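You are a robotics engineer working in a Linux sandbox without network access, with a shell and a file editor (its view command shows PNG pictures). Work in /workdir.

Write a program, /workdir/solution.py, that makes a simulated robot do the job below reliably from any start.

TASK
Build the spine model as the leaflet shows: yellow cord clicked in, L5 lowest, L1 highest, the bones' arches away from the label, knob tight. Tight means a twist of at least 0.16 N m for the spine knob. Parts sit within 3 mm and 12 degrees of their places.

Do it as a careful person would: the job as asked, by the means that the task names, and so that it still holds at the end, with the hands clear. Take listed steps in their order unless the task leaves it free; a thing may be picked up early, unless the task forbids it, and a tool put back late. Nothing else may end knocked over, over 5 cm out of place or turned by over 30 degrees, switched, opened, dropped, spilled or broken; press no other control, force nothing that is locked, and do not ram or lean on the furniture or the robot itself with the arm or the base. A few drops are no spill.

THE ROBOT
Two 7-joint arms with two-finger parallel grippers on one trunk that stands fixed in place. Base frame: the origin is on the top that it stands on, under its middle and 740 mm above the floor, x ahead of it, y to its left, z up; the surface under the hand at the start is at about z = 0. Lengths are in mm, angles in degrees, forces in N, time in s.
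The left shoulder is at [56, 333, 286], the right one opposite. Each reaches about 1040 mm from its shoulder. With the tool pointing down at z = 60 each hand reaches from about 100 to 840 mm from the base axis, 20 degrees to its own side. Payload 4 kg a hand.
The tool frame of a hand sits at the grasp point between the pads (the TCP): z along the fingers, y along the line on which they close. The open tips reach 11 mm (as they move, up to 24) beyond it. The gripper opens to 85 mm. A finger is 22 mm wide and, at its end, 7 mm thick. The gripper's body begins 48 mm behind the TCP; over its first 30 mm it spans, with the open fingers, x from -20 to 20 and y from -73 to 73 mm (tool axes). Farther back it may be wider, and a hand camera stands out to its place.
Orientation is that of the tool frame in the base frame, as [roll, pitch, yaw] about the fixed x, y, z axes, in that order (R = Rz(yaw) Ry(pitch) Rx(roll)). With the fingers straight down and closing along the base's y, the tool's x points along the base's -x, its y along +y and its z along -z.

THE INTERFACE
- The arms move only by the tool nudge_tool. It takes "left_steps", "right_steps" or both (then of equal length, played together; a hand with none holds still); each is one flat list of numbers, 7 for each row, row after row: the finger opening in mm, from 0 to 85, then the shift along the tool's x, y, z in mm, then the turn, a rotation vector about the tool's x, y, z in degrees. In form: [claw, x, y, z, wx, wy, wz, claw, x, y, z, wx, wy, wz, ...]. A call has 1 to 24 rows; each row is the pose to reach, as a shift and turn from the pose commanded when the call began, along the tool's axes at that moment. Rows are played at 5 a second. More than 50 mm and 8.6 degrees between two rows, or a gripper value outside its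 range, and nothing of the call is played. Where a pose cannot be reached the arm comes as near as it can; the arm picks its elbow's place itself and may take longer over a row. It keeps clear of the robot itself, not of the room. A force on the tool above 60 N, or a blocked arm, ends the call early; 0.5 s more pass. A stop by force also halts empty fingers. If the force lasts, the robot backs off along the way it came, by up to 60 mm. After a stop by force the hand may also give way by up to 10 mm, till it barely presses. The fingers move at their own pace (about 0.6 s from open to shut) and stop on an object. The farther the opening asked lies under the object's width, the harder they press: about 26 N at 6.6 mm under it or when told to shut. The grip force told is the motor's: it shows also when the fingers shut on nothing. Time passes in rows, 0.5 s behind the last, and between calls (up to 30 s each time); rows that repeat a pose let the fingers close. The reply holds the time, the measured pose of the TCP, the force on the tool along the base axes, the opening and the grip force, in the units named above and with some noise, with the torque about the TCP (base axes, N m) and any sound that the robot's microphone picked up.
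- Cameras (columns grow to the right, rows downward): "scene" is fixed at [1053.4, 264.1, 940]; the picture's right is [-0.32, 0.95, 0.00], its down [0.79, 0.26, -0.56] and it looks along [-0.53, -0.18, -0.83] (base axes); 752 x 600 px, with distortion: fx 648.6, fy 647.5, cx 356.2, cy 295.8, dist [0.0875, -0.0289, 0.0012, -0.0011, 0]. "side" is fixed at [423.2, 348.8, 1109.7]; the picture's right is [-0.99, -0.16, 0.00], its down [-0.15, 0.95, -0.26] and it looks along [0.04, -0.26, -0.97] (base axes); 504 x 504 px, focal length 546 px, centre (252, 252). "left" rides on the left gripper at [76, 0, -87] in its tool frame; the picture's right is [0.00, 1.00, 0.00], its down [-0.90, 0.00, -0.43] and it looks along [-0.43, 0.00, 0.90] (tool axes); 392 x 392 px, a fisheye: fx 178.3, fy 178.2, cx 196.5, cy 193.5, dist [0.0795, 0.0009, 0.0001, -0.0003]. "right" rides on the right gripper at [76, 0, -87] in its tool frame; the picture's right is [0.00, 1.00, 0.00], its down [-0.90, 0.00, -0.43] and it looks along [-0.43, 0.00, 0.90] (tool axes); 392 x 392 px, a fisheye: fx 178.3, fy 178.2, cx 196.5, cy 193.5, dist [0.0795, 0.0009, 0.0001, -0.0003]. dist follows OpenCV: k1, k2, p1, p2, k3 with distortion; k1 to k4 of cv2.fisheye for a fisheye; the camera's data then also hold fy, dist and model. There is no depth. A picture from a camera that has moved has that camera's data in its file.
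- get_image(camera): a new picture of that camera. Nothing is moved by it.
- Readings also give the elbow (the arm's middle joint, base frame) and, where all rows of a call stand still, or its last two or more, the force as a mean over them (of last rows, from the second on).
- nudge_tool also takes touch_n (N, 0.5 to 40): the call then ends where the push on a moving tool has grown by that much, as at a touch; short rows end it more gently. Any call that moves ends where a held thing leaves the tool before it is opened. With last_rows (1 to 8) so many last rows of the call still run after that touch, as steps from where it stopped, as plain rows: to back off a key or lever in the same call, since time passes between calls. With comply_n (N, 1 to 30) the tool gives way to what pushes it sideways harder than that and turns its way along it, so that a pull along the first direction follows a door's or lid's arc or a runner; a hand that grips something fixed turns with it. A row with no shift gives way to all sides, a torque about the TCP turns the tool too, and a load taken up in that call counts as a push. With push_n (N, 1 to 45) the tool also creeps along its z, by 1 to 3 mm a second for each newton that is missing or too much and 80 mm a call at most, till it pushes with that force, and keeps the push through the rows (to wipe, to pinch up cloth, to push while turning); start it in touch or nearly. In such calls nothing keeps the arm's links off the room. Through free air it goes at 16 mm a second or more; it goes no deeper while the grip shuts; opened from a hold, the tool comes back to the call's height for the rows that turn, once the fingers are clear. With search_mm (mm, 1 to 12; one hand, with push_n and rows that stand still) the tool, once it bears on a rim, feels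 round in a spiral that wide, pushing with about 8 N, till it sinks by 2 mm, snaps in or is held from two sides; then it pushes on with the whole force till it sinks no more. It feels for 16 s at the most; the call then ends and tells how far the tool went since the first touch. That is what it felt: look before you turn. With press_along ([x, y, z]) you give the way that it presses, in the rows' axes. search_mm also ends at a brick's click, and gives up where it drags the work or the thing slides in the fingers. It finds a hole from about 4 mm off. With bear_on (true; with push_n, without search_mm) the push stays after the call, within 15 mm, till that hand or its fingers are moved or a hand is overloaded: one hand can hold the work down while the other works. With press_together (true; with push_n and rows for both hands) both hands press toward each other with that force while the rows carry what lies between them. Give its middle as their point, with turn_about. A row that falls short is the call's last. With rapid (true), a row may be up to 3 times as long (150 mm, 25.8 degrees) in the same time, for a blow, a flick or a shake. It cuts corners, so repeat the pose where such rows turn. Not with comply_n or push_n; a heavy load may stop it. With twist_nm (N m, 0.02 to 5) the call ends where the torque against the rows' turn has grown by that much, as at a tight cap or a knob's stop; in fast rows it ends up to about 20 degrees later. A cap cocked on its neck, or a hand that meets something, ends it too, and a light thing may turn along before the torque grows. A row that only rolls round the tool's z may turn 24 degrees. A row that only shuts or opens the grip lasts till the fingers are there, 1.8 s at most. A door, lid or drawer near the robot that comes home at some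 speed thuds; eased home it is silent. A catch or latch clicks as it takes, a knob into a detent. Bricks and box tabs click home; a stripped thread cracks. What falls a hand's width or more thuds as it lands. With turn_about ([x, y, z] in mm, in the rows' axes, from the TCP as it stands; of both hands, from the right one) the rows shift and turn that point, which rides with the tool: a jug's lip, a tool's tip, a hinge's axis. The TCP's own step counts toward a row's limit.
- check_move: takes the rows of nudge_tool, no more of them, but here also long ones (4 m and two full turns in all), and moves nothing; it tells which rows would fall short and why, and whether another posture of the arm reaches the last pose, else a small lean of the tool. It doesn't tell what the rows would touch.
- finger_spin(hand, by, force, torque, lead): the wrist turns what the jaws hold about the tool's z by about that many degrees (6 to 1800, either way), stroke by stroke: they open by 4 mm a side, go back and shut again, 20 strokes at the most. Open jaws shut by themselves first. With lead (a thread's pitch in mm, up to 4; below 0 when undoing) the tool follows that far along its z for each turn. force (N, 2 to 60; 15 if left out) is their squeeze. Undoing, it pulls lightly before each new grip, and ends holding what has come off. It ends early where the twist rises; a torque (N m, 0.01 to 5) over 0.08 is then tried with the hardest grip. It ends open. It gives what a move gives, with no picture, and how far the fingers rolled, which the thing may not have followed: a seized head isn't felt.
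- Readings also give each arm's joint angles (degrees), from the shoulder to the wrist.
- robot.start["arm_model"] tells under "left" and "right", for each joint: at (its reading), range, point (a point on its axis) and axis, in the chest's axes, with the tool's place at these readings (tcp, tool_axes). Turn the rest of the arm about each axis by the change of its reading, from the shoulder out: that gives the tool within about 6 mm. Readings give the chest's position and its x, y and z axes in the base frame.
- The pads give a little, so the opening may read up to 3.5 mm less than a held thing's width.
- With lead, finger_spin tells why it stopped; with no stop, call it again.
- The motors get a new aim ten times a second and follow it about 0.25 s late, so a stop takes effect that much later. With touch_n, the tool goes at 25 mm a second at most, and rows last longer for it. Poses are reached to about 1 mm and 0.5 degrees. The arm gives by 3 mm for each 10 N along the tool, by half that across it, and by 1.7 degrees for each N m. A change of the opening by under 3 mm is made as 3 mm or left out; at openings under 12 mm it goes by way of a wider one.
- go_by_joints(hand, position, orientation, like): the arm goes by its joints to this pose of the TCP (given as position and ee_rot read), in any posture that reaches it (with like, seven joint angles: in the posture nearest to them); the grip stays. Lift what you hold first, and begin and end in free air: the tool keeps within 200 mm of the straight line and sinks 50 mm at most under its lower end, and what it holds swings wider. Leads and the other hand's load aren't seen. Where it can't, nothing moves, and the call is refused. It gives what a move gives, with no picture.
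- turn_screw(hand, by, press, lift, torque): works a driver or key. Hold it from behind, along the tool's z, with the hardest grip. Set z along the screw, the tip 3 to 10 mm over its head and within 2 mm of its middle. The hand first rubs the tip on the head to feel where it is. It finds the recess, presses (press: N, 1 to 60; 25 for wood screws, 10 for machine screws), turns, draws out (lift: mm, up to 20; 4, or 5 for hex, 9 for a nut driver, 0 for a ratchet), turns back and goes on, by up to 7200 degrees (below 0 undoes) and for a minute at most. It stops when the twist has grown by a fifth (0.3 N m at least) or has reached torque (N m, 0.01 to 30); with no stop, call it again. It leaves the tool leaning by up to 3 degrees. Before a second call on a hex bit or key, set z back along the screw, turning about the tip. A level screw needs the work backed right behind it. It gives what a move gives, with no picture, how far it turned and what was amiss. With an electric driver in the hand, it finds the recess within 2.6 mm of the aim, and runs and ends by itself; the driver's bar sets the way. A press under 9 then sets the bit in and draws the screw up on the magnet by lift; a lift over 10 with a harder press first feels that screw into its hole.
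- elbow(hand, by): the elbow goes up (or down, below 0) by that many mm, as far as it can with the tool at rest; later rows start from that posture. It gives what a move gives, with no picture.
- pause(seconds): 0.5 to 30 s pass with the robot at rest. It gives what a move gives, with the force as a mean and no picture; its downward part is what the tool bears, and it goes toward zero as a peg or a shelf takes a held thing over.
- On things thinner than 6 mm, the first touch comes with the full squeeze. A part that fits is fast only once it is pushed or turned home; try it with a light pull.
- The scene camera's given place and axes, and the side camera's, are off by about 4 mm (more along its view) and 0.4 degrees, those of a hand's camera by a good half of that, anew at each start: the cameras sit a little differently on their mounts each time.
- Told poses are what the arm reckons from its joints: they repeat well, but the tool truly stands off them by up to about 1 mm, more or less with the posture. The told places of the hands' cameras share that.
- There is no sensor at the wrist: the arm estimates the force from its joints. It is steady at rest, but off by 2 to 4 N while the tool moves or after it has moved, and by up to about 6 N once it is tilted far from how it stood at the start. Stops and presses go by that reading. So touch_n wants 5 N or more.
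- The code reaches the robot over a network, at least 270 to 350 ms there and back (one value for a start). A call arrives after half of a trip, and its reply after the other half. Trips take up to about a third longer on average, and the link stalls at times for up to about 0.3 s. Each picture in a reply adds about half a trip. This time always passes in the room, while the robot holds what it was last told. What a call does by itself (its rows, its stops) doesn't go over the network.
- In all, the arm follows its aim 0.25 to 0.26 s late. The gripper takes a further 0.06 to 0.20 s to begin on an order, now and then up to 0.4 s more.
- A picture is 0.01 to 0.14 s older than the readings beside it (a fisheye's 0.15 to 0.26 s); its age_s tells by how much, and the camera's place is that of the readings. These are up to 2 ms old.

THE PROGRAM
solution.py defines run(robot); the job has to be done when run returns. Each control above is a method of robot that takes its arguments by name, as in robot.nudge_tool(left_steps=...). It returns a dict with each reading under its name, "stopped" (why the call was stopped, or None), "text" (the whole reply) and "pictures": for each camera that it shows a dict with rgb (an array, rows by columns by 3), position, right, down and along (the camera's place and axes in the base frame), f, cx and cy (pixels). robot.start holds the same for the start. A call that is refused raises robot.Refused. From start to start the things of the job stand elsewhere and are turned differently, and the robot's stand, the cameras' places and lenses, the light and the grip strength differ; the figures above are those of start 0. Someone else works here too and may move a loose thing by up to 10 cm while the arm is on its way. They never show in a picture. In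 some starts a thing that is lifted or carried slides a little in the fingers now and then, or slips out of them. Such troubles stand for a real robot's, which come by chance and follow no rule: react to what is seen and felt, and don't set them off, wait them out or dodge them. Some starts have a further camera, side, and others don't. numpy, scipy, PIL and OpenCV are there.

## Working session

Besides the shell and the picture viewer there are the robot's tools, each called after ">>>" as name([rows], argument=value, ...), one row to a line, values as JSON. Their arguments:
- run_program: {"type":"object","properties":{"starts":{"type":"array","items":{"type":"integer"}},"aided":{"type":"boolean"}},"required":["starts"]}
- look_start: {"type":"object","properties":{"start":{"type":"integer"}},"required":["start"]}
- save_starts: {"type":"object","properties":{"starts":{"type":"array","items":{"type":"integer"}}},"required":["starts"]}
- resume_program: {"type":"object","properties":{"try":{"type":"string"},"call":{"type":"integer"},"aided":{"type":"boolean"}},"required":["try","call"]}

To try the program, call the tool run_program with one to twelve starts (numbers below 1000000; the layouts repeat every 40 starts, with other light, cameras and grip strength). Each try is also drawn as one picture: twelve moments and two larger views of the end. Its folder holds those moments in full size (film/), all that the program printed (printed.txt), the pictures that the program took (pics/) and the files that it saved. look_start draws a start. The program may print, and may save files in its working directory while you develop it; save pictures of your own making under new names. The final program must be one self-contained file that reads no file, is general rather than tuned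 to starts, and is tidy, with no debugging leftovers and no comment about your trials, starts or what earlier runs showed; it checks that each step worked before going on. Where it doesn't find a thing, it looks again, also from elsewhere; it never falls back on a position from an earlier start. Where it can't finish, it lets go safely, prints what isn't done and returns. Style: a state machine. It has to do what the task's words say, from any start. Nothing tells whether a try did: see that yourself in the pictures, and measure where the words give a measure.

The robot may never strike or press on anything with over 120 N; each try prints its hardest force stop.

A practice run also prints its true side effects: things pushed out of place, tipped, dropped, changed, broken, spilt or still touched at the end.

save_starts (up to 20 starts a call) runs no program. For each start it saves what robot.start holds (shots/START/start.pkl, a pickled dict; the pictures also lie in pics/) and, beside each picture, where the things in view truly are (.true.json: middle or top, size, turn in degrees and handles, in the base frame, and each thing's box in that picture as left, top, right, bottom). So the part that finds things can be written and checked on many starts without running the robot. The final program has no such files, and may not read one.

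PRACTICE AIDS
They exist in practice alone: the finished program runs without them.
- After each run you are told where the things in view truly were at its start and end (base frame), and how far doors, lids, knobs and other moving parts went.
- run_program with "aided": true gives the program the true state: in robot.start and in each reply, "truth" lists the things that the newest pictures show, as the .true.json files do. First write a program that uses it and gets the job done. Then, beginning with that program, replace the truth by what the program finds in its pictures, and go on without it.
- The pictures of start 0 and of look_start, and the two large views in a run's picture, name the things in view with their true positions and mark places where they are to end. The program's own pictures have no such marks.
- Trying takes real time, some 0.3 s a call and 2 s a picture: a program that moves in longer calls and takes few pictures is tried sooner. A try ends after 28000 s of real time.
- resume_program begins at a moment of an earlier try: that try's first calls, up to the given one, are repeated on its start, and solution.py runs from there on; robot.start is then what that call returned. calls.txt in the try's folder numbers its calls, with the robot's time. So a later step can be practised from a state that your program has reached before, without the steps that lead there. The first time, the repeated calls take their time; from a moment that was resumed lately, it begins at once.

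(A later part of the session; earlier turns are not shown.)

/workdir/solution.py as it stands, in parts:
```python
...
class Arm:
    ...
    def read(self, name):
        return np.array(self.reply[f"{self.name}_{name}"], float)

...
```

```bash
cd /workdir; for d in runs/039_*; do echo == $d; grep -E "mount|SLIP|MOVED|short|UNTWIST|Setback" $d/log.txt | cut -c1-150; done; echo; grep -E "spin|relevel|search" runs/039_start683795/log.txt | cut -c1-200; grep -E " stand " runs/039_start683795/log.txt | cut -c1-140 | tail -22
```

```text
== runs/039_start10026
91 p12 mount [0.77 -1.13 1.16 -0.14 0.20 -0.02] 0.16 ((disc 8) (disc 5) (disc 5) (disc 5) (L2 5) (knob 4) (stand 3))
== runs/039_start183071
88 p12 mount [-3.35 -2.55 0.21 -0.06 0.27 0.23] 0.20 ((disc 8) (stand 5) (L3 5) (disc 5) (disc 4) (disc 4) (sacrum 3))
255 p32 mount [-1.14 2.06 -2.44 -0.13 -0.05 -0.09] 0.19 ((disc 7) (disc 7) (disc 6) (stand 5) (disc 5) (disc 4) (knob 4))
== runs/039_start274992
83 p12 mount [-0.51 -1.65 1.75 -0.14 0.10 -0.04] 0.19 ((disc 8) (disc 6) (disc 6) (knob 5) (stand 5) (disc 5) (disc 5))
334 p40 mount [-0.72 0.00 3.03 -0.38 0.16 0.09] 0.19 ((disc 7) (disc 6) (disc 5) (disc 4) (stand 3) (L3 3) (knob 3))
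355 p42   short right [773.8 -114.7 74.4] 155.7 -15.0 [774.0 -114.3 74.8] [13.4 63.4 -1.50 45.2 -6.40 58.2 30.0] [426.9 -247.9 473.9] 0, 0.0, 1.0]]
355 p42 SLIP L4 [795.6 -63.4 44.9] 0.00
== runs/039_start31267
92 p12 mount [4.24 -0.90 2.16 -0.34 0.15 -0.21] 0.19 ((disc 7) (stand 5) (disc 5) (disc 5) (L3 4) (sacrum 4) (disc 4))
586 p65 mount [-2.49 -0.39 -3.49 -0.08 0.02 -0.04] 0.20 ((disc 7) (disc 6) (knob 5) (stand 4) (L1 2))
== runs/039_start391233
87 p12 mount [0.34 0.19 5.79 -0.26 -0.02 -0.20] 0.20 ((disc 8) (L3 5) (stand 5) (L5 5) (disc 5) (L2 5) (sacrum 4))
340 p40 mount [2.44 1.85 2.34 -0.11 -0.06 -0.03] 0.16 ((disc 8) (knob 6) (stand 5) (disc 5) (disc 5) (disc 4) (L3 3))
441 p50   short right [589.4 92.6 71.0] 135.3 0.00 [589.8 92.9 71.8] [38.5 63.5 0.10 43.5 0.00 72.9 44.7] [358.2 -100.0 473.0] 0, 0.0, 1.0]]
441 p50 SLIP L3 [589.8 92.9 45.0] 6.80
663 p76   short left [639.3 119.5 73.8] 193.9 -25.0 [667.8 107.8 72.9] [31.1 46.0 13.1 90.7 -6.70 19.8 -11.9] [323.1 178.1 576.9] 0], [0.0, 0.0, 1.0]]
663 p76 SLIP L1 [675.4 106.8 43.6] 0.00
== runs/039_start526714
91 p12 mount [0.03 0.66 -5.36 0.01 -0.13 -0.06] 0.18 ((disc 8) (disc 7) (disc 7) (disc 7) (disc 6) (L3 6) (stand 5))
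256 p32 mount [-0.44 -0.52 1.17 -0.03 0.21 0.07] 0.19 ((disc 7) (disc 7) (stand 5) (disc 5) (disc 5) (L3 5) (L4 3))
303 p37 MOVED disc [271.6 -125.4 0.00]
== runs/039_start52948
33 p4   cannot 15 left hand would fall short: row 7, 8, 15 (row 7: joint 6 at its end (1 is at the shoulder); short by 9.0 mm and 2.0 degrees; no clea
33 p4   cannot 15 left hand would fall short: row 8 (row 8: joint 6 at its end (1 is at the shoulder); short by 30.0 mm and 6.0 degrees; another postu
106 p12 mount [1.92 -0.33 3.57 -0.10 0.12 0.12] 0.22 ((disc 8) (disc 8) (stand 5) (disc 5) (disc 5) (disc 5) (knob 5))
106 p12   cannot 25 left hand would fall short: row 17, 24 (row 17: joint 6 at its end (1 is at the shoulder); short by 15.0 mm and 7.0 degrees; no cl
106 p12   cannot 24 left hand would fall short: row 17 (row 17: joint 6 at its end (1 is at the shoulder); short by 3.0 mm and 2.0 degrees; another po
434 p44 mount [2.10 -0.01 -1.87 -0.24 -0.06 0.14] 0.16 ((L2 7) (disc 6) (L4 6) (L3 5) (stand 4) (disc 4) (disc 3))
== runs/039_start683795
88 p12 mount [0.36 -0.85 -0.44 -0.42 0.04 0.09] 0.18 ((disc 8) (L2 6) (stand 5) (disc 5) (disc 5) (L5 5) (L3 5))
324 p40 mount [-0.23 1.42 -0.24 -0.01 0.03 -0.15] 0.17 ((disc 7) (disc 6) (disc 5) (disc 5) (L3 5) (knob 4) (stand 3))
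== runs/039_start74189
85 p12 mount [-0.17 -0.31 -1.56 -0.10 0.31 -0.04] 0.21 ((disc 8) (disc 7) (disc 7) (disc 6) (knob 6) (stand 5) (disc 5))
649 p71 mount [-0.43 -0.05 0.25 -0.01 0.32 -0.05] 0.15 ((knob 7) (stand 5) (disc 4) (L1 2))
== runs/039_start778904
87 p12 mount [-1.19 0.92 1.53 -0.15 0.27 0.03] 0.19 ((disc 6) (disc 5) (knob 5) (disc 4) (disc 4) (disc 4) (stand 3))
== runs/039_start809996
87 p12 mount [-1.10 -1.00 -0.42 -0.30 0.12 -0.20] 0.19 ((disc 8) (disc 6) (stand 5) (disc 5) (disc 5) (L5 5) (L3 5))
382 p44   short left [503.8 249.7 70.5] 86.4 0.00 [583.9 246.0 71.2] [-11.3 50.0 -36.3 86.3 34.0 54.6 14.2] [372.9 399.0 559.0] 0, 0.0, 1.0]]
382 p44 SLIP L4 [584.0 246.1 44.7] 19.5
783 p90 mount [-0.14 1.24 -3.69 -0.21 0.54 -0.19] 0.20 ((disc 8) (knob 7) (stand 4))
== runs/039_start96510
84 p12 mount [1.94 0.03 2.33 -0.05 0.10 0.29] 0.17 ((disc 8) (sacrum 6) (disc 5) (disc 5) (knob 5) (disc 5) (L3 5))
95 p13 MOVED stand [468.8 36.3 0.00]
499 p60 mount [-1.47 0.58 1.78 -0.29 0.04 0.15] 0.17 ((knob 8) (disc 6) (disc 4) (stand 3) (L2 3) (L1 3) (disc 3))

731 p80 search [-0.86 -0.66 236.1] [0.50 -0.10 1.70]
755 p80 spin 270.0  [415.7 23.5 263.1] [0.04 -0.14 0.06] 270.8
776 p80 spin 270.0  [415.9 23.7 262.2] [-0.03 0.03 -0.05] 360.8
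807 p80 spin 270.0  [415.5 23.5 261.5] [0.10 -0.09 -0.03] 271.1
829 p80 spin 270.0  [415.9 24.0 260.8] [-0.14 -0.02 -0.05] 361.0
860 p80 spin 270.0  [415.3 24.2 259.7] [0.34 -0.31 -0.07] 270.7
881 p80 spin 270.0  [415.6 23.4 258.5] [0.24 0.21 -0.15] 360.7
912 p80 spin 270.0  [415.8 24.3 257.8] [0.16 -0.16 -0.11] 270.9
942 p80 spin 234.0 the twist at the wrist rose to the torque asked for [415.8 23.7 256.9] [0.13 -0.05 -0.07] 294.8
954 p80 spin 2.00 the twist at the wrist rose to the torque asked for [415.6 23.0 256.4] [0.01 0.07 -0.17] 300.4
34 p4 stand [416.9 19.0 0.00] 0.75 [416.9 18.8 0.00] -175.8 0.88
34 p4 stand [416.9 19.0 0.00] 0.75 [416.9 18.8 0.00] -175.7 0.88
112 p15 stand [417.0 21.7 0.00] 0.65 [416.9 21.8 0.00] -174.6 1.00
148 p19 stand [416.1 22.0 0.00] 0.56 [416.1 21.8 0.00] -175.9 0.68
185 p23 stand [416.6 22.0 0.00] 0.54 [416.6 21.7 0.00] -175.2 1.00
227 p27 stand [416.8 22.4 0.00] 0.54 [416.8 22.4 0.00] -175.6 1.00
262 p31 stand [416.3 21.7 0.00] 0.51 [416.2 22.2 0.00] -175.5 1.00
350 p43 stand [416.7 24.0 0.00] 0.53 [416.7 23.8 0.00] -175.8 1.00
383 p47 stand [417.1 23.1 0.00] 0.51 [417.1 22.7 0.00] -176.1 1.00
419 p51 stand [416.5 22.5 0.00] 0.53 [416.2 26.7 0.00] -167.4 0.23
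455 p55 stand [416.4 23.8 0.00] 0.53 [416.5 23.1 0.00] -175.7 1.00
487 p59 stand [416.5 23.6 0.00] 0.51 [416.5 22.9 0.00] -175.7 1.00
536 p63 stand [416.3 22.0 0.00] 0.51 [416.2 22.3 0.00] -175.8 1.00
603 p69 stand [416.9 22.3 0.00] 0.54 [416.9 21.9 0.00] -175.8 1.00
673 p75 stand [416.4 22.0 0.00] 0.54 [416.4 21.9 0.00] -175.4 1.00
718 p79 stand [417.1 23.9 0.00] 0.58 [417.1 23.7 0.00] -175.2 1.00
724 p80 stand [417.0 23.5 0.00] 0.58 [417.0 23.5 0.00] -175.3 1.00
```

```bash
cd /workdir; cat build.py; cat src/20_picture.py src/40_shapes.py src/45_measures.py
```

```text
import glob,sys,re
s=''.join(open(f).read() for f in sorted(glob.glob('/workdir/src/*.py')))
if 'final' in sys.argv:
    s=''.join(l for l in s.splitlines(True) if not l.rstrip().endswith('# DEV'))
else:
    s+=open('/workdir/devhooks.py').read()
open('/workdir/solution.py','w').write(s); compile(s,'solution.py','exec'); print(len(s.splitlines()),'lines')


# Pictures, and fitting outlines to them

def ramp(values, none, full):
    return np.clip((values - none) / (full - none), 0, 1)


class Picture:
    """A hand camera's picture, with its lens, its corrected mount and colours relative to the table."""

    def __init__(self, data, mount, opening=85.0):
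        self.data, self.opening = data, opening
        self.rgb = np.asarray(data["rgb"], np.float32)
        self.focal = np.array([data["f"], data.get("fy", data["f"])])
        self.centre = np.array([data["cx"], data["cy"]])
        self.remount(mount)
        pixels = np.dstack(np.meshgrid(np.arange(self.rgb.shape[1]), np.arange(self.rgb.shape[0])))
        du, dv = np.moveaxis(pixels - self.centre, 2, 0)
        past_fingers = (dv < 5 + 0.2 * opening) | ((np.abs(du) < 0.66 * opening) & (dv < 1.2 * opening))
        self.clear = ndimage.binary_erosion(self.rgb.max(2) > 6, iterations=3) & past_fingers
        rays = self.rays(pixels)
        ground = self.position - rays * (self.position[2] / np.minimum(rays[..., 2:], -0.05))
        on_table = self.clear & (np.abs(ground[..., 0] - 520) < 520) & (np.abs(ground[..., 1]) < 340)
        smooth = cv2.GaussianBlur(self.rgb, (0, 0), 0.6)
        log = np.log(smooth + 6)
        colour = np.dstack([log[..., 0] - log[..., 1], log[..., 2] - log[..., 1], log[..., 1]])
        sample = colour[on_table if on_table.sum() > 500 else self.clear]
        warmth = sample[:, 0] - sample[:, 1]
        table = np.median(sample[warmth > np.percentile(warmth, 90) - 0.2], axis=0)
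        self.brightness = float(np.exp(table[2]))
        self.red, self.blue, light = np.moveaxis(colour - table, 2, 0).astype(np.float32)
        cool = self.blue - self.red
        bright = ramp(light, 0.0, np.clip(0.6 * np.log(261 / self.brightness), 0.05, 0.2))
        clipped_blue = ramp(smooth[..., 2], 225, 245) * ramp(smooth[..., 2] - smooth[..., 0], 8, 24)
        self.looks = {
            "wood": ramp(cool, 0.3, 0.15) * ramp(cool, -0.3, -0.18),
            "pale": ramp(cool, 0.12, 0.28) * bright,
            "blue": np.maximum(ramp(cool, 0.38, 0.56), clipped_blue) * bright,
            "deep blue": ramp(cool + log[..., 2] - log[..., 0], 0.55, 0.75) * bright,
            "dark": ramp(cool, 0.12, 0.26) * ramp(light, 0.22, 0.02),
            "cream": ramp(cool, 0.45, 0.35) * ramp(light, -0.05, 0.2),
            "brass": ramp(cool, 0.35, 0.15),
            "yellow": ramp(self.blue, -0.12, -0.3),
            "dull": ramp(light, 0.3, 0.0),
        }

    def remount(self, mount):
        axes = np.array([self.data["right"], self.data["down"], self.data["along"]]).T
        self.position = self.data["position"] + axes @ mount[:3]
        self.axes = axes @ Rotation.from_rotvec(mount[3:], degrees=True).as_matrix()

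    def bend(self, angle):
        k = self.data["dist"]
        a2 = angle * angle
        return angle * (1 + a2 * (k[0] + a2 * (k[1] + a2 * (k[2] + a2 * k[3]))))

    def project(self, points):
        d = (points - self.position) @ self.axes
        r = np.hypot(d[..., 0], d[..., 1]) + 1e-9
        return self.centre + self.focal * d[..., :2] * (self.bend(np.arctan2(r, d[..., 2])) / r)[..., None]

    def rays(self, pixels):
        d = (np.asarray(pixels, float) - self.centre) / self.focal
        r = np.hypot(d[..., 0], d[..., 1]) + 1e-9
        angles = np.linspace(0, 1.6, 400)
        angle = np.interp(r, self.bend(angles), angles)
        return np.concatenate([d * (np.sin(angle) / r)[..., None], np.cos(angle)[..., None]], -1) @ self.axes.T

    def sample(self, image, points):
        uv = self.project(points)
        return ndimage.map_coordinates(image, [uv[..., 1], uv[..., 0]], order=1)

    def sees(self, points):
        return self.sample(self.clear.astype(np.float32), points) > 0.99

    def steepness(self, point):
        """1 for a point straight under the camera, 0 for one level with it."""
        d = self.position - point
        return float(d[2] / np.linalg.norm(d))


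# The things of the job

def oval(width, depth, z=0.0, y=0.0, power=2.4, count=16):
    """Points and outward normals of a level, rounded oval."""
    t = (np.arange(count) + 0.5) * 2 * np.pi / count
    half = np.array([width, depth]) / 2
    xy = half * d / (np.abs(d) ** power).sum(1, keepdims=True) ** (1 / power)
    normal = np.sign(xy) * np.abs(xy / half) ** (power - 1) / half
    normal /= np.linalg.norm(normal, axis=1, keepdims=True)
    return np.c_[xy + [0, y], np.full(count, z)], np.c_[normal, np.zeros(count)]


def ring(*args, **options):
    return oval(*args, **options)[0]


def circle(diameter, z=0.0, count=16):
    return ring(diameter, diameter, z, power=2, count=count)


def oblong(width, depth, z, y=0.0, count=7):
    """Points and outward normals on the sides of a level rectangle."""
    rows = []
    for side in (-1, 1):
        rows += [(t * width, y + side * depth / 2, z, 0, side, 0) for t in np.linspace(-0.35, 0.35, count)]
        rows += [(side * width / 2, y + t * depth, z, side, 0, 0) for t in np.linspace(-0.25, 0.25, 5)]
    return np.array(rows, float)[:, :3], np.array(rows, float)[:, 3:]


def mirrored(*points):
    return np.array([(side * x, y, z) for x, y, z in points for side in (-1, 1)], float)


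def column(low, high):
    return np.arange(low, high + 1, 7.0)[:, None] * UP


def silhouette(eye, upper, lower):
    """The outermost points of two level ovals as seen from the eye, and which of them face away from it."""
    flat = [eye + (points - eye) * eye[2] / (eye[2] - points[:, 2:]) for points, _ in (upper, lower)]
    outer = ((flat[0] - flat[1]) * upper[1]).sum(1, keepdims=True) > 0
    points, normals = np.where(outer, upper[0], lower[0]), np.where(outer, upper[1], lower[1])
    return points, normals, ((eye - points) * normals).sum(1) < 0.08 * eye[2]


class Shape:
    """A kind of thing. Its origin is under its hole and its local +y is its back.

    probes: (look, weight, points) by which it is known; around: points of the table beside it;
    solid: points that the hand has to keep clear of; period: the turn after which it looks the same."""

    period = 360.0
    middle = np.zeros(3)

    def image(self, picture):
        return picture.rgb[..., 2]

    def shown(self, picture, points, normals):
        return picture.sees(points)

    def off_pads(self, picture, points):
        """Which points of a held outline lie clear of the pads, whose shade shifts the edge."""
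        return np.abs((points - picture.data["position"]) @ picture.data["right"]) < 0.41 * picture.opening

    def hole(self):
        points, normals = oblong(10.6, 7.6, self.height)
        return points, -normals

    def outline(self, eye, held):
        points, normals = (np.concatenate(side) for side in zip(*self.edges(eye, held)))
        return points, normals, np.cross(UP, normals)


class Disc(Shape):
    name, height, radius, period = "disc", 9.0, 25.0, 180.0
    probes = [("blue", 1.0, ring(35, 21, 9))]
    around = ring(60, 44)
    solid = np.r_[ring(49, 33, 9, count=24), ring(25, 16, 9, count=8)]

    def edges(self, eye, held):
        points, normals, far = silhouette(eye, *(oval(48.8, 32.7, z, power=2.45, count=48) for z in (9, 0)))
        return [(points[far | held], normals[far | held]), self.hole()]


class Vertebra(Shape):
    height, radius = 24.0, 48.0
    middle = np.array([0.0, 25.0, 0.0])
    around = np.r_[np.roll(ring(68, 48), -7, axis=0)[:10],
                   mirrored((35, 15, 0), (33, 44, 0), (22, 56, 0), (14, 66, 0))]
    arch = np.r_[mirrored((13, 22, 20), (13, 30, 20), (7, 40, 20), (22, 27, 20), (18, 38, 26)),
                 [[0, 46, 18], [0, 52, 18]]]
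    probes = [("pale", 1.0, ring(34, 22, 24, count=12)), ("pale", 1.2, arch),
              ("dull", 0.3, np.array([[0.0, 27.0, 20.0]]))]

    def __init__(self, level, span, tip_colour):
        self.name, self.tip_colour = f"L{level}", np.array(tip_colour)
        self.width, self.depth = 41.1 + 2.9 * level, 31.0 + level
        self.tips = np.r_[mirrored((span - 5, 30, 20)), [[0, 63, 14]]]
        self.solid = np.r_[ring(self.width, self.depth, 24, count=24), ring(25, 16, 24, count=8), self.arch + 3 * UP,
                           mirrored((span, 31, 22), (span - 7, 30, 22), (28, 28, 22), (4, 60, 20)), [[0, 68, 18]]]

    def edges(self, eye, held):
        points, normals, far = silhouette(eye, *(oval(self.width, self.depth, z, power=2.35, count=48)
                                                 for z in (24, 0)))
        front, canal = points[:, 1] < 0.25 * self.depth, np.abs(points[:, 0]) < 7
        free = (front & (far | held)) | (canal & far)
        return [(points[free], normals[free]), self.hole()]


class Sacrum(Shape):
    name, height, radius = "sacrum", 36.0, 45.0
    middle = np.array([0.0, 11.0, 0.0])
    socket = np.array([0.0, 28.0, 36.0])
    probes = [("pale", 1.0, np.r_[ring(72, 46, 36, 11, count=20), mirrored((18, 11, 36))]),
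              ("pale", 0.2, np.array([[0.0, -8.0, 36.0], [0.0, 19.0, 36.0]])),
              ("dull", 0.2, np.array([[0.0, 0.0, 36.0], [0.0, 29.0, 36.0]]))]
    around = ring(104, 72, 0, 11)
    solid = np.r_[ring(89, 56, 33, 11, count=32), ring(45, 28, 36, 11, count=10)]

    def edges(self, eye, held):
        points, normals, far = silhouette(eye, oval(80, 55.4, 36, 11.2, 2.5, 48), oval(89, 55.4, 30.5, 11.2, 2.5, 48))
        rim, outward = oval(12, 12, power=2, count=20)
        return [(points[far], normals[far]), self.hole(), (rim + self.socket, -outward)]


class Knob(Shape):
    name, height, radius, period = "knob", 15.0, 15.0, 0.0
    probes = [("dark", 1.0, circle(20, 15, 12)), ("brass", 0.3, circle(7, 15, 6))]
    around = circle(42)
    solid = circle(30, 15)

    def image(self, picture):
        return picture.rgb[..., 0] + 0.5 * (picture.rgb[..., 1] - picture.rgb[..., 2])

    def edges(self, eye, held):
        points, normals, far = silhouette(eye, *(oval(29, 29, z, power=2, count=24) for z in (15, 0)))
        bore, outward = oval(6.3, 6.3, 15, power=2, count=10)
        return [oval(10.8, 10.8, 15, power=2, count=20), (bore, -outward), (points[far | held], -normals[far | held])]


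class Stand(Shape):
    name, height, radius = "stand", 20.0, 62.0
    stud_top, shoulder = 242.0, 218.0
    probes = [("dark", 1.0, np.r_[circle(104, 20)[:10], circle(56, 20, 8)]),
              ("cream", 0.5, mirrored((6, -43, 20), (14, -43, 20), (23, -43, 20)))]
    around = circle(142, 0, 24)
    solid = np.r_[circle(124, 20, 48), circle(95, 20, 24)]

    def image(self, picture):
        return 2 * (picture.rgb[..., 2] - picture.rgb[..., 0])

    def shown(self, picture, points, normals):
        inside = picture.sample(picture.looks["dark"], points - 9 * normals)
        outside = picture.sample(picture.looks["wood"], points + 9 * normals)
        return picture.sees(points) & (inside > 0.4) & (outside > 0.4)

    def edges(self, eye, held):
        return [silhouette(eye, *(oval(124, 124, z, power=2, count=72) for z in (20, 0)))[:2]]


class Label(Shape):
    face = np.array([(x, y, 20.0) for x in range(-24, 25, 8) for y in (-46, -40)])
    around = np.r_[mirrored((5, -54, 20), (14, -53, 20), (33, -42, 20), (8, -32, 20), (22, -32, 20))]

    def image(self, picture):
        return picture.rgb[..., 0]

    def edges(self, eye, held):
        return [oblong(56, 12, 20, -43, count=15)]


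class Cord(Shape):
    name, height, radius, period, thickness = "cord", 179.0, 28.0, 0.0, 9.0
    probes = [("yellow", 1.0, column(40, 170))]
    solid = column(0, 179)
    block = np.r_[circle(56, 31, 24), circle(30, 31, 8)]

    def image(self, picture):
        return 2 * (picture.rgb[..., 1] - picture.rgb[..., 2])

    def off_pads(self, picture, points):
        return points[:, 2] < points[:, 2].min() + 135

    def outline(self, eye, held):
        side = heading(bearing(eye) + 90)
        rows = [(z * UP + 4.5 * s * side, s * side, UP) for z in np.linspace(12 if held else 36, 150, 14)
                for s in (-1, 1)]
        for z, way in [(174.5, UP), (4.5, -UP)][:2 if held else 1]:
            view = (z * UP - eye) / np.linalg.norm(z * UP - eye)
            out = way - (way @ view) * view
            for angle in np.radians(np.linspace(-40, 40, 5)):
                normal = np.cos(angle) * out / np.linalg.norm(out) + np.sin(angle) * side
                rows.append((z * UP + 4.5 * normal, normal, np.cross(view, normal)))
        return tuple(np.array(rows).transpose(1, 0, 2))


DISC, SACRUM, KNOB, STAND, LABEL, CORD = Disc(), Sacrum(), Knob(), Stand(), Label(), Cord()
VERTEBRAE = [Vertebra(5, 44, (0.02, 0.45)), Vertebra(4, 42, (-0.22, 0.42)), Vertebra(3, 45, (-0.33, -0.06)),
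             Vertebra(2, 41, (0.04, -0.14)), Vertebra(1, 37, (0.25, 0.11))]
STEPS = [SACRUM, CORD] + [part for vertebra in VERTEBRAE for part in (DISC, vertebra)] + [DISC, KNOB]
LEAFLET = np.array(
    [(x, share * depth, share * 265) for x in np.linspace(-210, 210, 22) for share in np.linspace(0, 1, 16)
     for depth in ((134, 193) if abs(x) > 205 else (134,))]
    + [(x, y, z) for x in (-210, 210) for y in range(20, 194, 20) for z in range(0, min(2 * y, 265), 20)])

HOVER = 45.0                # from the near look to the grasp
LIFT = 45.0                 # a carried part's height over the table
OVER_STUD = STAND.stud_top + 13
SOCKET_TOP = STAND.height + SACRUM.height
CORD_SEAT = 44.0            # the cord's foot once it has snapped in
CORD_IN_BLOCK = 6.0         # the cord's foot in its block
TABLE_SIDE = 365.0
RAISED_SLACK = 6.0          # how unsure the height is of a part that lies on something
KNOB_START = 236.2          # the knob's underside where its thread begins to take
KNOB_TRAVEL, PITCH = 6.0, 1.0


class Thing:
    """A shape at a place."""

    def __init__(self, shape, place):
        self.shape, self.place = shape, place

    @property
    def fallen(self):
        return self.place.lean > 45

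    @property
    def raised(self):
        return self.shape is not CORD and self.place.p[2] > 1

    @property
    def middle(self):
        return self.shape.height / 2 * UP if self.fallen else self.shape.middle

    def centre(self):
        return self.place(self.middle)

    def laid(self, spot, yaw):
        """Its place once it is set down with its middle on the spot."""
        R = turn("z", yaw) @ turn("y", 90 if self.fallen else 0)
        return Place(at(spot, CORD.thickness / 2 if self.fallen else 0) - R @ self.middle, R=R)

    def solid(self, margin):
        return padded(self.place(self.shape.solid), margin)
```

```bash
cd /workdir; cp solution.py good_039.py; rm -rf src_bak7; cp -r src src_bak7; python build.py final; grep -nE "DEV|note\(|open\(|pickle|truth|start[0-9 ]" solution.py; awk 'length>120{print FILENAME": "FNR}' solution.py; python -m pyflakes solution.py 2>&1 | head; python - <<'E'
import ast,re
s=open('/workdir/solution.py').read(); t=ast.parse(s)
names=[]
for n in ast.walk(t):
    if isinstance(n,(ast.FunctionDef,ast.ClassDef)): names.append(n.name)
    elif isinstance(n,(ast.Import,ast.ImportFrom)): names+= [(a.asname or a.name) for a in n.names]
for n in t.body:
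    if isinstance(n,ast.Assign):
        for x in ast.walk(n.targets[0]):
            if isinstance(x,ast.Name): names.append(x.id)
print('used once:',[n for n in set(names) if len(re.findall(r'\b'+re.escape(n)+r'\b',s))<2])
E
grep -nE "#" solution.py; cat src/60_plan.py | grep -v "# DEV"
```

```text
1834 lines
403:    start = picture.project(points)
418:    return start + offset[:, None] * across, across, strength
962:        fit = max([fit] + [fitted(freedoms, start) for start in starts], key=lambda fit: fit.share)
python3.13: No module named pyflakes
used once: ['give_up', 'put_on_knob', 'plug_in', 'survey', '__call__', 'finish', 'approach', 'tighten', 'choose', 'recover', 'calibrate']
13:# Moving the arms. Lengths are in mm and angles in degrees, in the base frame.
281:# Pictures, and fitting outlines to them
463:                flipped = 180 * round((fit.place.yaw - fits[0].place.yaw) / 180)    # a disc fits either way round
480:# The things of the job
686:HOVER = 45.0                # from the near look to the grasp
687:LIFT = 45.0                 # a carried part's height over the table
690:CORD_SEAT = 44.0            # the cord's foot once it has snapped in
691:CORD_IN_BLOCK = 6.0         # the cord's foot in its block
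693:RAISED_SLACK = 6.0          # how unsure the height is of a part that lies on something
694:KNOB_START = 236.2          # the knob's underside where its thread begins to take
728:# Finding the things
1030:# Planning grips and ways
1366:# The job
1375:LOWEST_HAND = 198.0         # any lower, and the stud meets the gripper's body
1376:TWIST = 0.25                # N m: well over tight, and short of turning the stand
1377:PATIENCE = 8                # setbacks allowed for one part
1426:    # States
1700:    # Moving and holding
1790:    # Looking


# Planning grips and ways

def finger_reach(opening):
    """How far the fingertips stand beyond the TCP."""
    return np.sqrt(57 ** 2 - (opening / 2 - 5.5) ** 2) - 32.6


def hand_boxes(opening):
    """The hand as boxes in the tool frame (low corner, high corner), mirrored about y = 0."""
    half, tip = opening / 2, finger_reach(opening)
    return np.array([[(-11, half, tip - 37), (11, half + 8.5, tip)],
                     [(-19, -1, -48), (19, min(half + 32, 75), tip - 33)],
                     [(-20, -1, -80), (20, 73, -48)],
                     [(-38, -1, -100), (38, 66, -78)],
                     [(-47, -1, -360), (47, 47, -100)],
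                     [(38, -1, -135), (102, 20, -75)],
                     [(0, -1, -175), (82, 47, -125)]])


def padded(points, margin):
    return np.c_[points, np.full(len(points), margin)]


MAST = np.r_[padded(column(0, 600)[::3], 28), padded(column(0, 60)[::3], 46),
             padded(np.array(list(product((-20, 0, 20, 40, 50, 60), (-17, 0, 17), [95]))), 14)]
ROBOT_BODY = np.concatenate([MAST] + [padded(column(0, 300)[::3] + [60, y, 0], 48) for y in (-330, 330)])
REAR_WALL_X = -90.0
BOWS = (0, 30, -30, 60, -60, 100, -100)
NEIGHBOUR_Y, NEIGHBOUR_Z = -420.0, 280.0


def hand_gap(pose, opening, obstacles):
    """The least room between the hand and the obstacles, the table, the wall or the next workplace."""
    boxes, obstacles = hand_boxes(opening), np.r_[obstacles, ROBOT_BODY]
    low = pose.p + np.array([(boxes[1:] * side * axis).min(1).sum(1) for side in ([1, 1, 1], [1, -1, 1])
                             for axis in pose.R]).reshape(2, 3, -1).min(0).T
    table = low[:, 2].min() - 8
    room = min(low[:, 0].min() - REAR_WALL_X, np.maximum(low[:, 1] - NEIGHBOUR_Y, low[:, 2] - NEIGHBOUR_Z).min())
    local = (obstacles[:, :3] - pose.p) @ pose.R
    local[:, 1] = np.abs(local[:, 1])
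    outside = np.maximum(np.maximum(boxes[:, None, 0] - local, local - boxes[:, None, 1]), 0)
    return min(table + 10 * (table > 0), room, float((np.linalg.norm(outside, axis=2) - obstacles[:, 3]).min()))


def point_gap(points, obstacles):
    return float((distance.cdist(points, obstacles[:, :3]) - obstacles[:, 3]).min())


def path_gap(arm, path, opening, obstacles, load=None):
    """The least room along a path for the hand, the arm and a load given in the tool frame."""
    gap, tall = np.inf, obstacles[obstacles[:, 2] > 100]
    for a, b in zip(path, path[1:]):
        for pose in line(a, b, 16.0):
            gap = min(gap, hand_gap(pose, opening, obstacles), point_gap(arm.links(pose), tall) - 46)
            if load is not None:
                gap = min(gap, point_gap(pose.p + load @ pose.R.T, np.r_[obstacles, ROBOT_BODY]) - 5)
            if gap < 0:
                return gap
    return gap


def overflight(path, load, obstacles):
    """How much of a path a load spends high up or over other things and the table's edges."""
    points = np.array([pose.p + load[::3] @ pose.R.T for pose in path])
    heights = points[..., 2].min(1)
    room = cKDTree(obstacles[:, :2]).query(points[..., :2])[0].min(1)
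    room = np.minimum(room, TABLE_SIDE - 15 - np.abs(points[..., 1]).max(1))
    return float(np.sum((ramp(room - heights / 15, 28, 6) + 0.1) * (1 + heights / 150)))


class Grip:
    """A way to hold a part: where the pads meet it, the hand's turn and tilt, and the fingertips' height."""

    def __init__(self, point, yaw, width, floor, opening, tilt=0.0, skew=0.0, slack=2.0, effort=0.0):
        self.point, self.yaw, self.tilt, self.skew = np.array(point, float), yaw + skew, tilt, skew
        self.width, self.floor, self.opening, self.slack = width, floor, opening, slack
        self.effort = effort + abs(tilt) / 20 + (skew / 15) ** 2 + max(tilt, 0) / 25

    def pose(self, place):
        """The tool pose that has the middle of the pads, at the height of the contact, on the point."""
        yaw, angle = place.yaw + self.yaw, np.radians(abs(self.tilt))
        depth, slope = self.point[2] - self.floor, max(np.tan(angle), 1e-6)
        middle = (min(depth / slope, 22 / np.cos(angle) - depth * slope) - depth * slope) / 2
        tip = place(at(self.point, self.floor + 11 * np.sin(angle)))
        tip = tip + np.sign(self.tilt) * (11 * np.cos(angle) - middle) * heading(yaw)
        return Pose(tip, yaw, self.tilt).back(finger_reach(self.width))

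    def holds(self, width):
        return width > 2 and abs(width - self.width) < self.slack


class CordGrip(Grip):
    """A grip on the fallen cord. Its tilt is the one that the hand has with the cord upright."""

    def __init__(self, height, yaw, tilt, effort):
        super().__init__((0, 0, height), yaw, 8.0, 0, 24, tilt, slack=3)
        self.effort = effort

    def pose(self, place):
        tip = place(self.point - [11 * abs(np.cos(np.radians(self.tilt))) - 3.5, 0, 0])
        tilt = (self.tilt - place.lean) * np.cos(np.radians(self.yaw))
        return Pose(tip, place.yaw + self.yaw, tilt).back(finger_reach(self.width))


def working_grips(thing):
    """Grips that let the part be put in its place."""
    shape = thing.shape
    if thing.raised:
        return []
    if thing.fallen:
        return [CordGrip(height, 0, tilt, abs(tilt - 42) / 20 - height / 30)
                for height, tilt in product((161, 144, 127), (45, 38, 55))]
    if shape is DISC:
        return [Grip((0, 0, 5), yaw, 48.8, 1.2, 60) for yaw in (90, 270)]
    if shape is SACRUM:
        return [Grip((0, 11, 28), yaw, 55.2, 13, 72) for yaw in (0, 180)]
    if shape is KNOB:
        return [Grip((0, 0, 9), yaw, 29.2, 4, 44) for yaw in range(0, 360, 20)]
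    if shape is CORD:
        return [Grip((0, 0, 167), yaw, 8.0, 153, 32, slack=3) for yaw in range(0, 360, 20)]
    return [Grip((0, 0, 14), yaw, shape.width - 0.1, 5, shape.width + 14, slack=1.4, effort=effort)
            for yaw, effort in ((90, 0.0), (270, 0.6))]


def fetching_grips(thing):
    """Any grips that will do to carry the part to a better spot."""
    shape = thing.shape
    if shape is CORD:
        return [CordGrip(height, yaw, tilt, abs(tilt - 90) / 15 + abs(height - 90) / 30)
                for height, yaw, tilt in product(range(30, 151, 20), (0, 180), (90, 68, 112)) if thing.fallen]
    if shape is DISC:
        handles = [((0, 0, 5), 90, 41, 1.2, 60, 10), ((0, 0, 5), 0, 39, 1.2, 54, 10)]
    elif shape is SACRUM:
        handles = [((0, 11, 28), 0, 62, 12, 82, 10)]
    elif shape is KNOB:
        handles = [((0, 0, 8), yaw, 29, 2, 44, 3) for yaw in (0, 60, 120)]
    else:
        handles = [((0, -1, 14), 90, shape.width - 2, 4, shape.width + 12, 5), ((0, 64, 13), 90, 10, 3, 30, 7),
                   ((43, 32, 19.5), 10, 9, 3, 24, 6.5), ((-43, 32, 19.5), -10, 9, 3, 24, 6.5)]
    return [Grip(point, yaw + flip, width, floor, opening, tilt, skew, slack + 8 * thing.raised)
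            for point, yaw, width, floor, opening, slack in handles for flip in (0, 180)
            for tilt in (0, -15, -25, -35, -42, -49, -56, -63, 15, 30, 45)
            for skew in (range(-40, 41, 10) if shape is DISC else range(-32, 33, 8))]


class Layout:
    """What is known of the things on the table and on the stand."""

    def __init__(self):
        self.loose, self.built, self.failed_grasps, self.ghosts = [], [], [], []
        self.stand = self.leaflet = self.block = self.bare = self.trouble = None

    def seat(self):
        """The height at which the next part comes to rest on the rod."""
        return STAND.height + sum(shape.height for shape in self.built if shape is not CORD)

    def on_stand(self, z, local=(0, 0, 0), turned=0.0):
        return Place(at(self.stand(local), z), self.stand.yaw + turned)

    def next_place(self):
        """Where the next part is to end."""
        if STEPS[len(self.built)] is CORD:
            return self.on_stand(CORD_SEAT, SACRUM.socket)
        return self.on_stand(self.seat())

    def model(self, rod_margin):
        parts = [padded(self.stand(STAND.solid), 3), padded(self.stand(column(28, 242)), rod_margin)]
        z = STAND.height
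        for shape in self.built:
            if shape is CORD:
                parts.append(Thing(CORD, self.on_stand(CORD_SEAT, SACRUM.socket)).solid(14))
            else:
                parts.append(Thing(shape, self.on_stand(z)).solid(8))
                z += shape.height
        return np.concatenate(parts)

    def obstacles(self, without=None):
        """Points to keep clear of, each with its margin."""
        parts = [self.model(5 if without and apart(without.centre(), self.stand.p) < 40 else 14)]
        parts += [thing.solid(2.5 if thing.shape is not CORD else 7 if thing.fallen else 14)
                  for thing in self.loose if thing is not without]
        if self.block is not None:
            parts.append(padded(self.block(CORD.block), 3))
        if self.leaflet is not None:
            parts.append(padded(self.leaflet(LEAFLET), np.minimum(8 + LEAFLET[:, 2] / 10, 17)))
        return np.concatenate(parts)

    def free_spots(self, thing):
        """Bare spots of the table with room around them for the hand, whichever way the thing lies."""
        obstacles = np.r_[self.obstacles(thing), ROBOT_BODY + [0, 0, 0, 90]]
        spots = TABLE[self.bare][::7]
        room = distance.cdist(spots[:, :2], obstacles[:, :2]) - obstacles[:, 3]
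        needed = np.where(obstacles[:, 2] > 60, 125, thing.shape.radius + 28)
        return spots[(room > needed).all(1) & (spots[:, 0] > 200)]

    def failures(self, grasp):
        """How often much the same grasp has failed."""
        return sum(np.linalg.norm(grasp.p - other.p) < 20 and np.trace(grasp.R.T @ other.R) > 2.8
                   for other in self.failed_grasps)


class Plan:
    """How one part is picked up, and where the hand then takes it: to the stand or, as a fetch, to a better spot."""

    def __init__(self, arm, thing, grip, effort):
        self.arm, self.thing, self.grip, self.effort = arm, thing, grip, effort
        self.fetch = False
        self.way_out = None

    @property
    def grasp(self):
        return self.arm.wound(self.grip.pose(self.thing.place))

    def way_in(self, layout):
        """The way to the grasp, or None where something stands in it."""
        grasp, obstacles = self.grasp, layout.obstacles(self.thing)
        hover = grasp.back(HOVER)
        way = self.arm.route(self.arm.pose, hover)
        clear = (path_gap(self.arm, [hover, grasp], self.grip.opening, obstacles) > 0
                 and path_gap(self.arm, way, 85, np.r_[obstacles, self.thing.solid(1)]) > 0)
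        return way + [grasp] if clear else None

    def ways_out(self, layout, arms, start):
        """Clear ways for the held part, first those that pass over the fewest things."""
        grasp, shape, obstacles = self.grasp, self.thing.shape, layout.obstacles(self.thing)
        solid = self.thing.place(np.r_[shape.solid, shape.solid * [1, 1, 0]])
        load = (solid - grasp.p) @ grasp.R
        obstacles[:, 3] = np.minimum(obstacles[:, 3], distance.cdist(obstacles[:, :2], solid[:, :2]).min(1) - 7)
        for goal in islice(goals_on_table(layout, arms, self), 3) if self.fetch else goals_on_stand(layout, self):
            ways = sorted(([start] + way for way in self.ways_to(goal, start, layout.stand)),
                          key=lambda way: overflight(way, load, obstacles))
            yield from islice((way for way in ways if all(map(self.arm.reaches, way[1:])) and path_gap(
                self.arm, way if self.fetch else way[:-1], self.grip.width, obstacles, load) > 0), 3)

    def ways_to(self, goal, start, stand):
        """A part is carried low and raised only beside the stand. The cord hangs too low to pass over the rod."""
        arm, side = self.arm, bearing(start.p - stand.p)
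        if self.fetch:
            goal = goal.moved(LIFT * UP)
            yield from (arm.arc(start, goal, bow) for bow in BOWS)
        elif self.thing.shape is CORD:
            sweep = wrap(bearing(goal.p - stand.p) - side)
            stops = [Pose(at(stand.p, 285) + 45 * heading(side + share * sweep), goal.yaw, goal.tilt)
                     for share in np.linspace(0, 1, 2 + int(abs(sweep) / 40))]
            yield arm.route(start, stops[0]) + stops[1:] + line(stops[-1], goal)
        else:
            for reach, turned in product((125, 150, 175, 205), range(-75, 76, 25)):
                spot = at(stand.p, start.p[2]) + reach * heading(side + turned)
                stop = Pose(spot, bearing(spot - arm.shoulder) + arm.sign * arm.roll(goal))
                if reach < apart(start.p, stand.p) + 30:
                    yield from (arm.arc(start, stop, bow) + arm.route(stop, goal) for bow in BOWS)
        yield arm.route(start, goal)


def plans_for(layout, arms, thing, grips):
    """The plans that leave the hand room at the part, the easiest first."""
    others = layout.obstacles(thing)
    near = others[np.linalg.norm(others[:, :2] - thing.place.p[:2], axis=1) < 420]
    near, tall = np.r_[near, thing.solid(0.8)], others[others[:, 2] > 100]
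    plans = []
    for arm in arms:
        for grip in grips:
            plan = Plan(arm, thing, grip, grip.effort + 0.7 * arm.parked)
            grasp = plan.grasp
            if not (arm.reaches(grasp) and arm.reaches(grasp.back(HOVER))) or layout.failures(grasp) > 1:
                continue
            if min(hand_gap(grasp, grip.opening, near), point_gap(arm.links(grasp), tall) - 46) > 0:
                room = min(hand_gap(grasp, grip.opening, others), point_gap(arm.links(grasp), tall) - 60)
                plan.effort += max(0, 1 - room / 12) + max(0, abs(arm.roll(grasp) - 170) - 145) / 15
                plan.effort += max(0, 1 - (arm.span - arm.stretch(grasp)) / 20) + 2 * layout.failures(grasp)
                plans.append(plan)
    return plans


def goals_on_stand(layout, plan):
    """The hand's poses that hold the part just above its way onto the stand."""
    shape, grip = plan.thing.shape, plan.grip
    if shape is CORD:
        places = [layout.on_stand(SOCKET_TOP + 14, SACRUM.socket, 270 + skew - grip.yaw)
                  for skew in ((0, -16, 16, -40, 40, -65, 65) if plan.thing.fallen else (0, -16, 16))]
    elif shape is KNOB:
        facing = bearing(layout.stand.p - plan.arm.shoulder) - layout.stand.yaw - grip.yaw
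        places = [layout.on_stand(OVER_STUD, turned=facing + plan.arm.sign * roll) for roll in (180, 120, 240)]
    else:
        places = [layout.on_stand(OVER_STUD, turned=turned) for turned in np.arange(0, 360, shape.period)]
        places.sort(key=lambda place: abs(wrap(place.yaw + grip.yaw - layout.stand.yaw - 90)))
    return list(filter(plan.arm.reaches, (plan.arm.wound(grip.pose(place)) for place in places)))


def goals_on_table(layout, arms, plan):
    """The hand's poses that set a fetched part down where an arm that works at the stand can pick it up."""
    arm, thing = plan.arm, plan.thing
    workers = [a for a in arms if 225 < apart(layout.stand.p, a.shoulder) < 660]
    spots = [spot for spot in layout.free_spots(thing)
             if apart(spot, thing.centre()) > 40 and any(320 < apart(spot, a.shoulder) < 650 for a in workers)]
    obstacles = layout.obstacles(thing)
    for spot in sorted(spots, key=lambda spot: apart(spot, thing.centre()))[:400:4]:
        swing = bearing(spot - arm.shoulder) - bearing(thing.centre() - arm.shoulder)
        for turned in (0, 30, -30, 70, -70, 120, -120, 180) if thing.fallen else (0, 30, -30):
            laid = Thing(thing.shape, thing.laid(spot, thing.place.yaw + swing + turned))
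            pose = arm.wound(plan.grip.pose(laid.place))
            if not arm.reaches(pose) or apart(arm.wrist(pose), arm.shoulder) < 290:
                continue
            if thing.fallen and not (point_gap(laid.solid(0)[:, :3], obstacles) > 25
                                     and plans_for(layout, workers, laid, working_grips(laid))):
                continue
            if path_gap(arm, [pose.moved(LIFT * UP), pose, pose.back(HOVER)], plan.grip.opening, obstacles) > 4:
                yield pose
                break


def options(layout, arms, things):
    """Plans for any one of the things: first those that go straight to the stand, then fetches."""
    plans = [plan for thing in things for plan in plans_for(layout, arms, thing, working_grips(thing))]
    plans.sort(key=lambda plan: plan.effort
               + np.interp(apart(plan.thing.centre(), layout.stand.p), [0, 200, 600], [0, 5, 8]))
    yield from (plan for plan in plans if goals_on_stand(layout, plan))
    plans = [plan for thing in things for plan in plans_for(layout, arms, thing, fetching_grips(thing))]
    for plan in sorted(plans, key=lambda plan: (plan.effort // 1.5, plan.arm.parked, plan.effort)):
        plan.fetch = True
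        yield plan


def close_views(layout, arm):
    """Sets of poses from which the camera sees one thing from nearby and from three sides, the best set first."""
    sets = []
    for thing in layout.loose:
        facing = bearing(thing.centre() - arm.shoulder)
        poses = [Pose(at(thing.centre(), thing.shape.height + 55), facing + arm.sign * roll) for roll in (30, 150, 270)]
        if thing.shape is not CORD and 330 < apart(thing.centre(), arm.shoulder) < 640:
            room = path_gap(arm, [arm.above(poses[0])] + poses + [arm.above(poses[2])], 85, layout.obstacles())
            if room > 8:
                sets.append((min(room, 30) + 25 * (thing.shape is DISC), poses))
    return [poses for _, poses in sorted(sets, key=lambda entry: -entry[0])]
```

```bash
cd /workdir; cp solution.py final_040.py; python -c "
for n in (17437,28718,39999,50480,66121,142802,237923,358004,462885,577166,698447,934568): print(n,n%40,end='; ')"; ls runs | grep -E "start(17437|28718|39999|50480|66121|142802|237923|358004|462885|577166|698447|934568)$"
```

```text
17437 37; 28718 38; 39999 39; 50480 0; 66121 1; 142802 2; 237923 3; 358004 4; 462885 5; 577166 6; 698447 7; 934568 8; 
```

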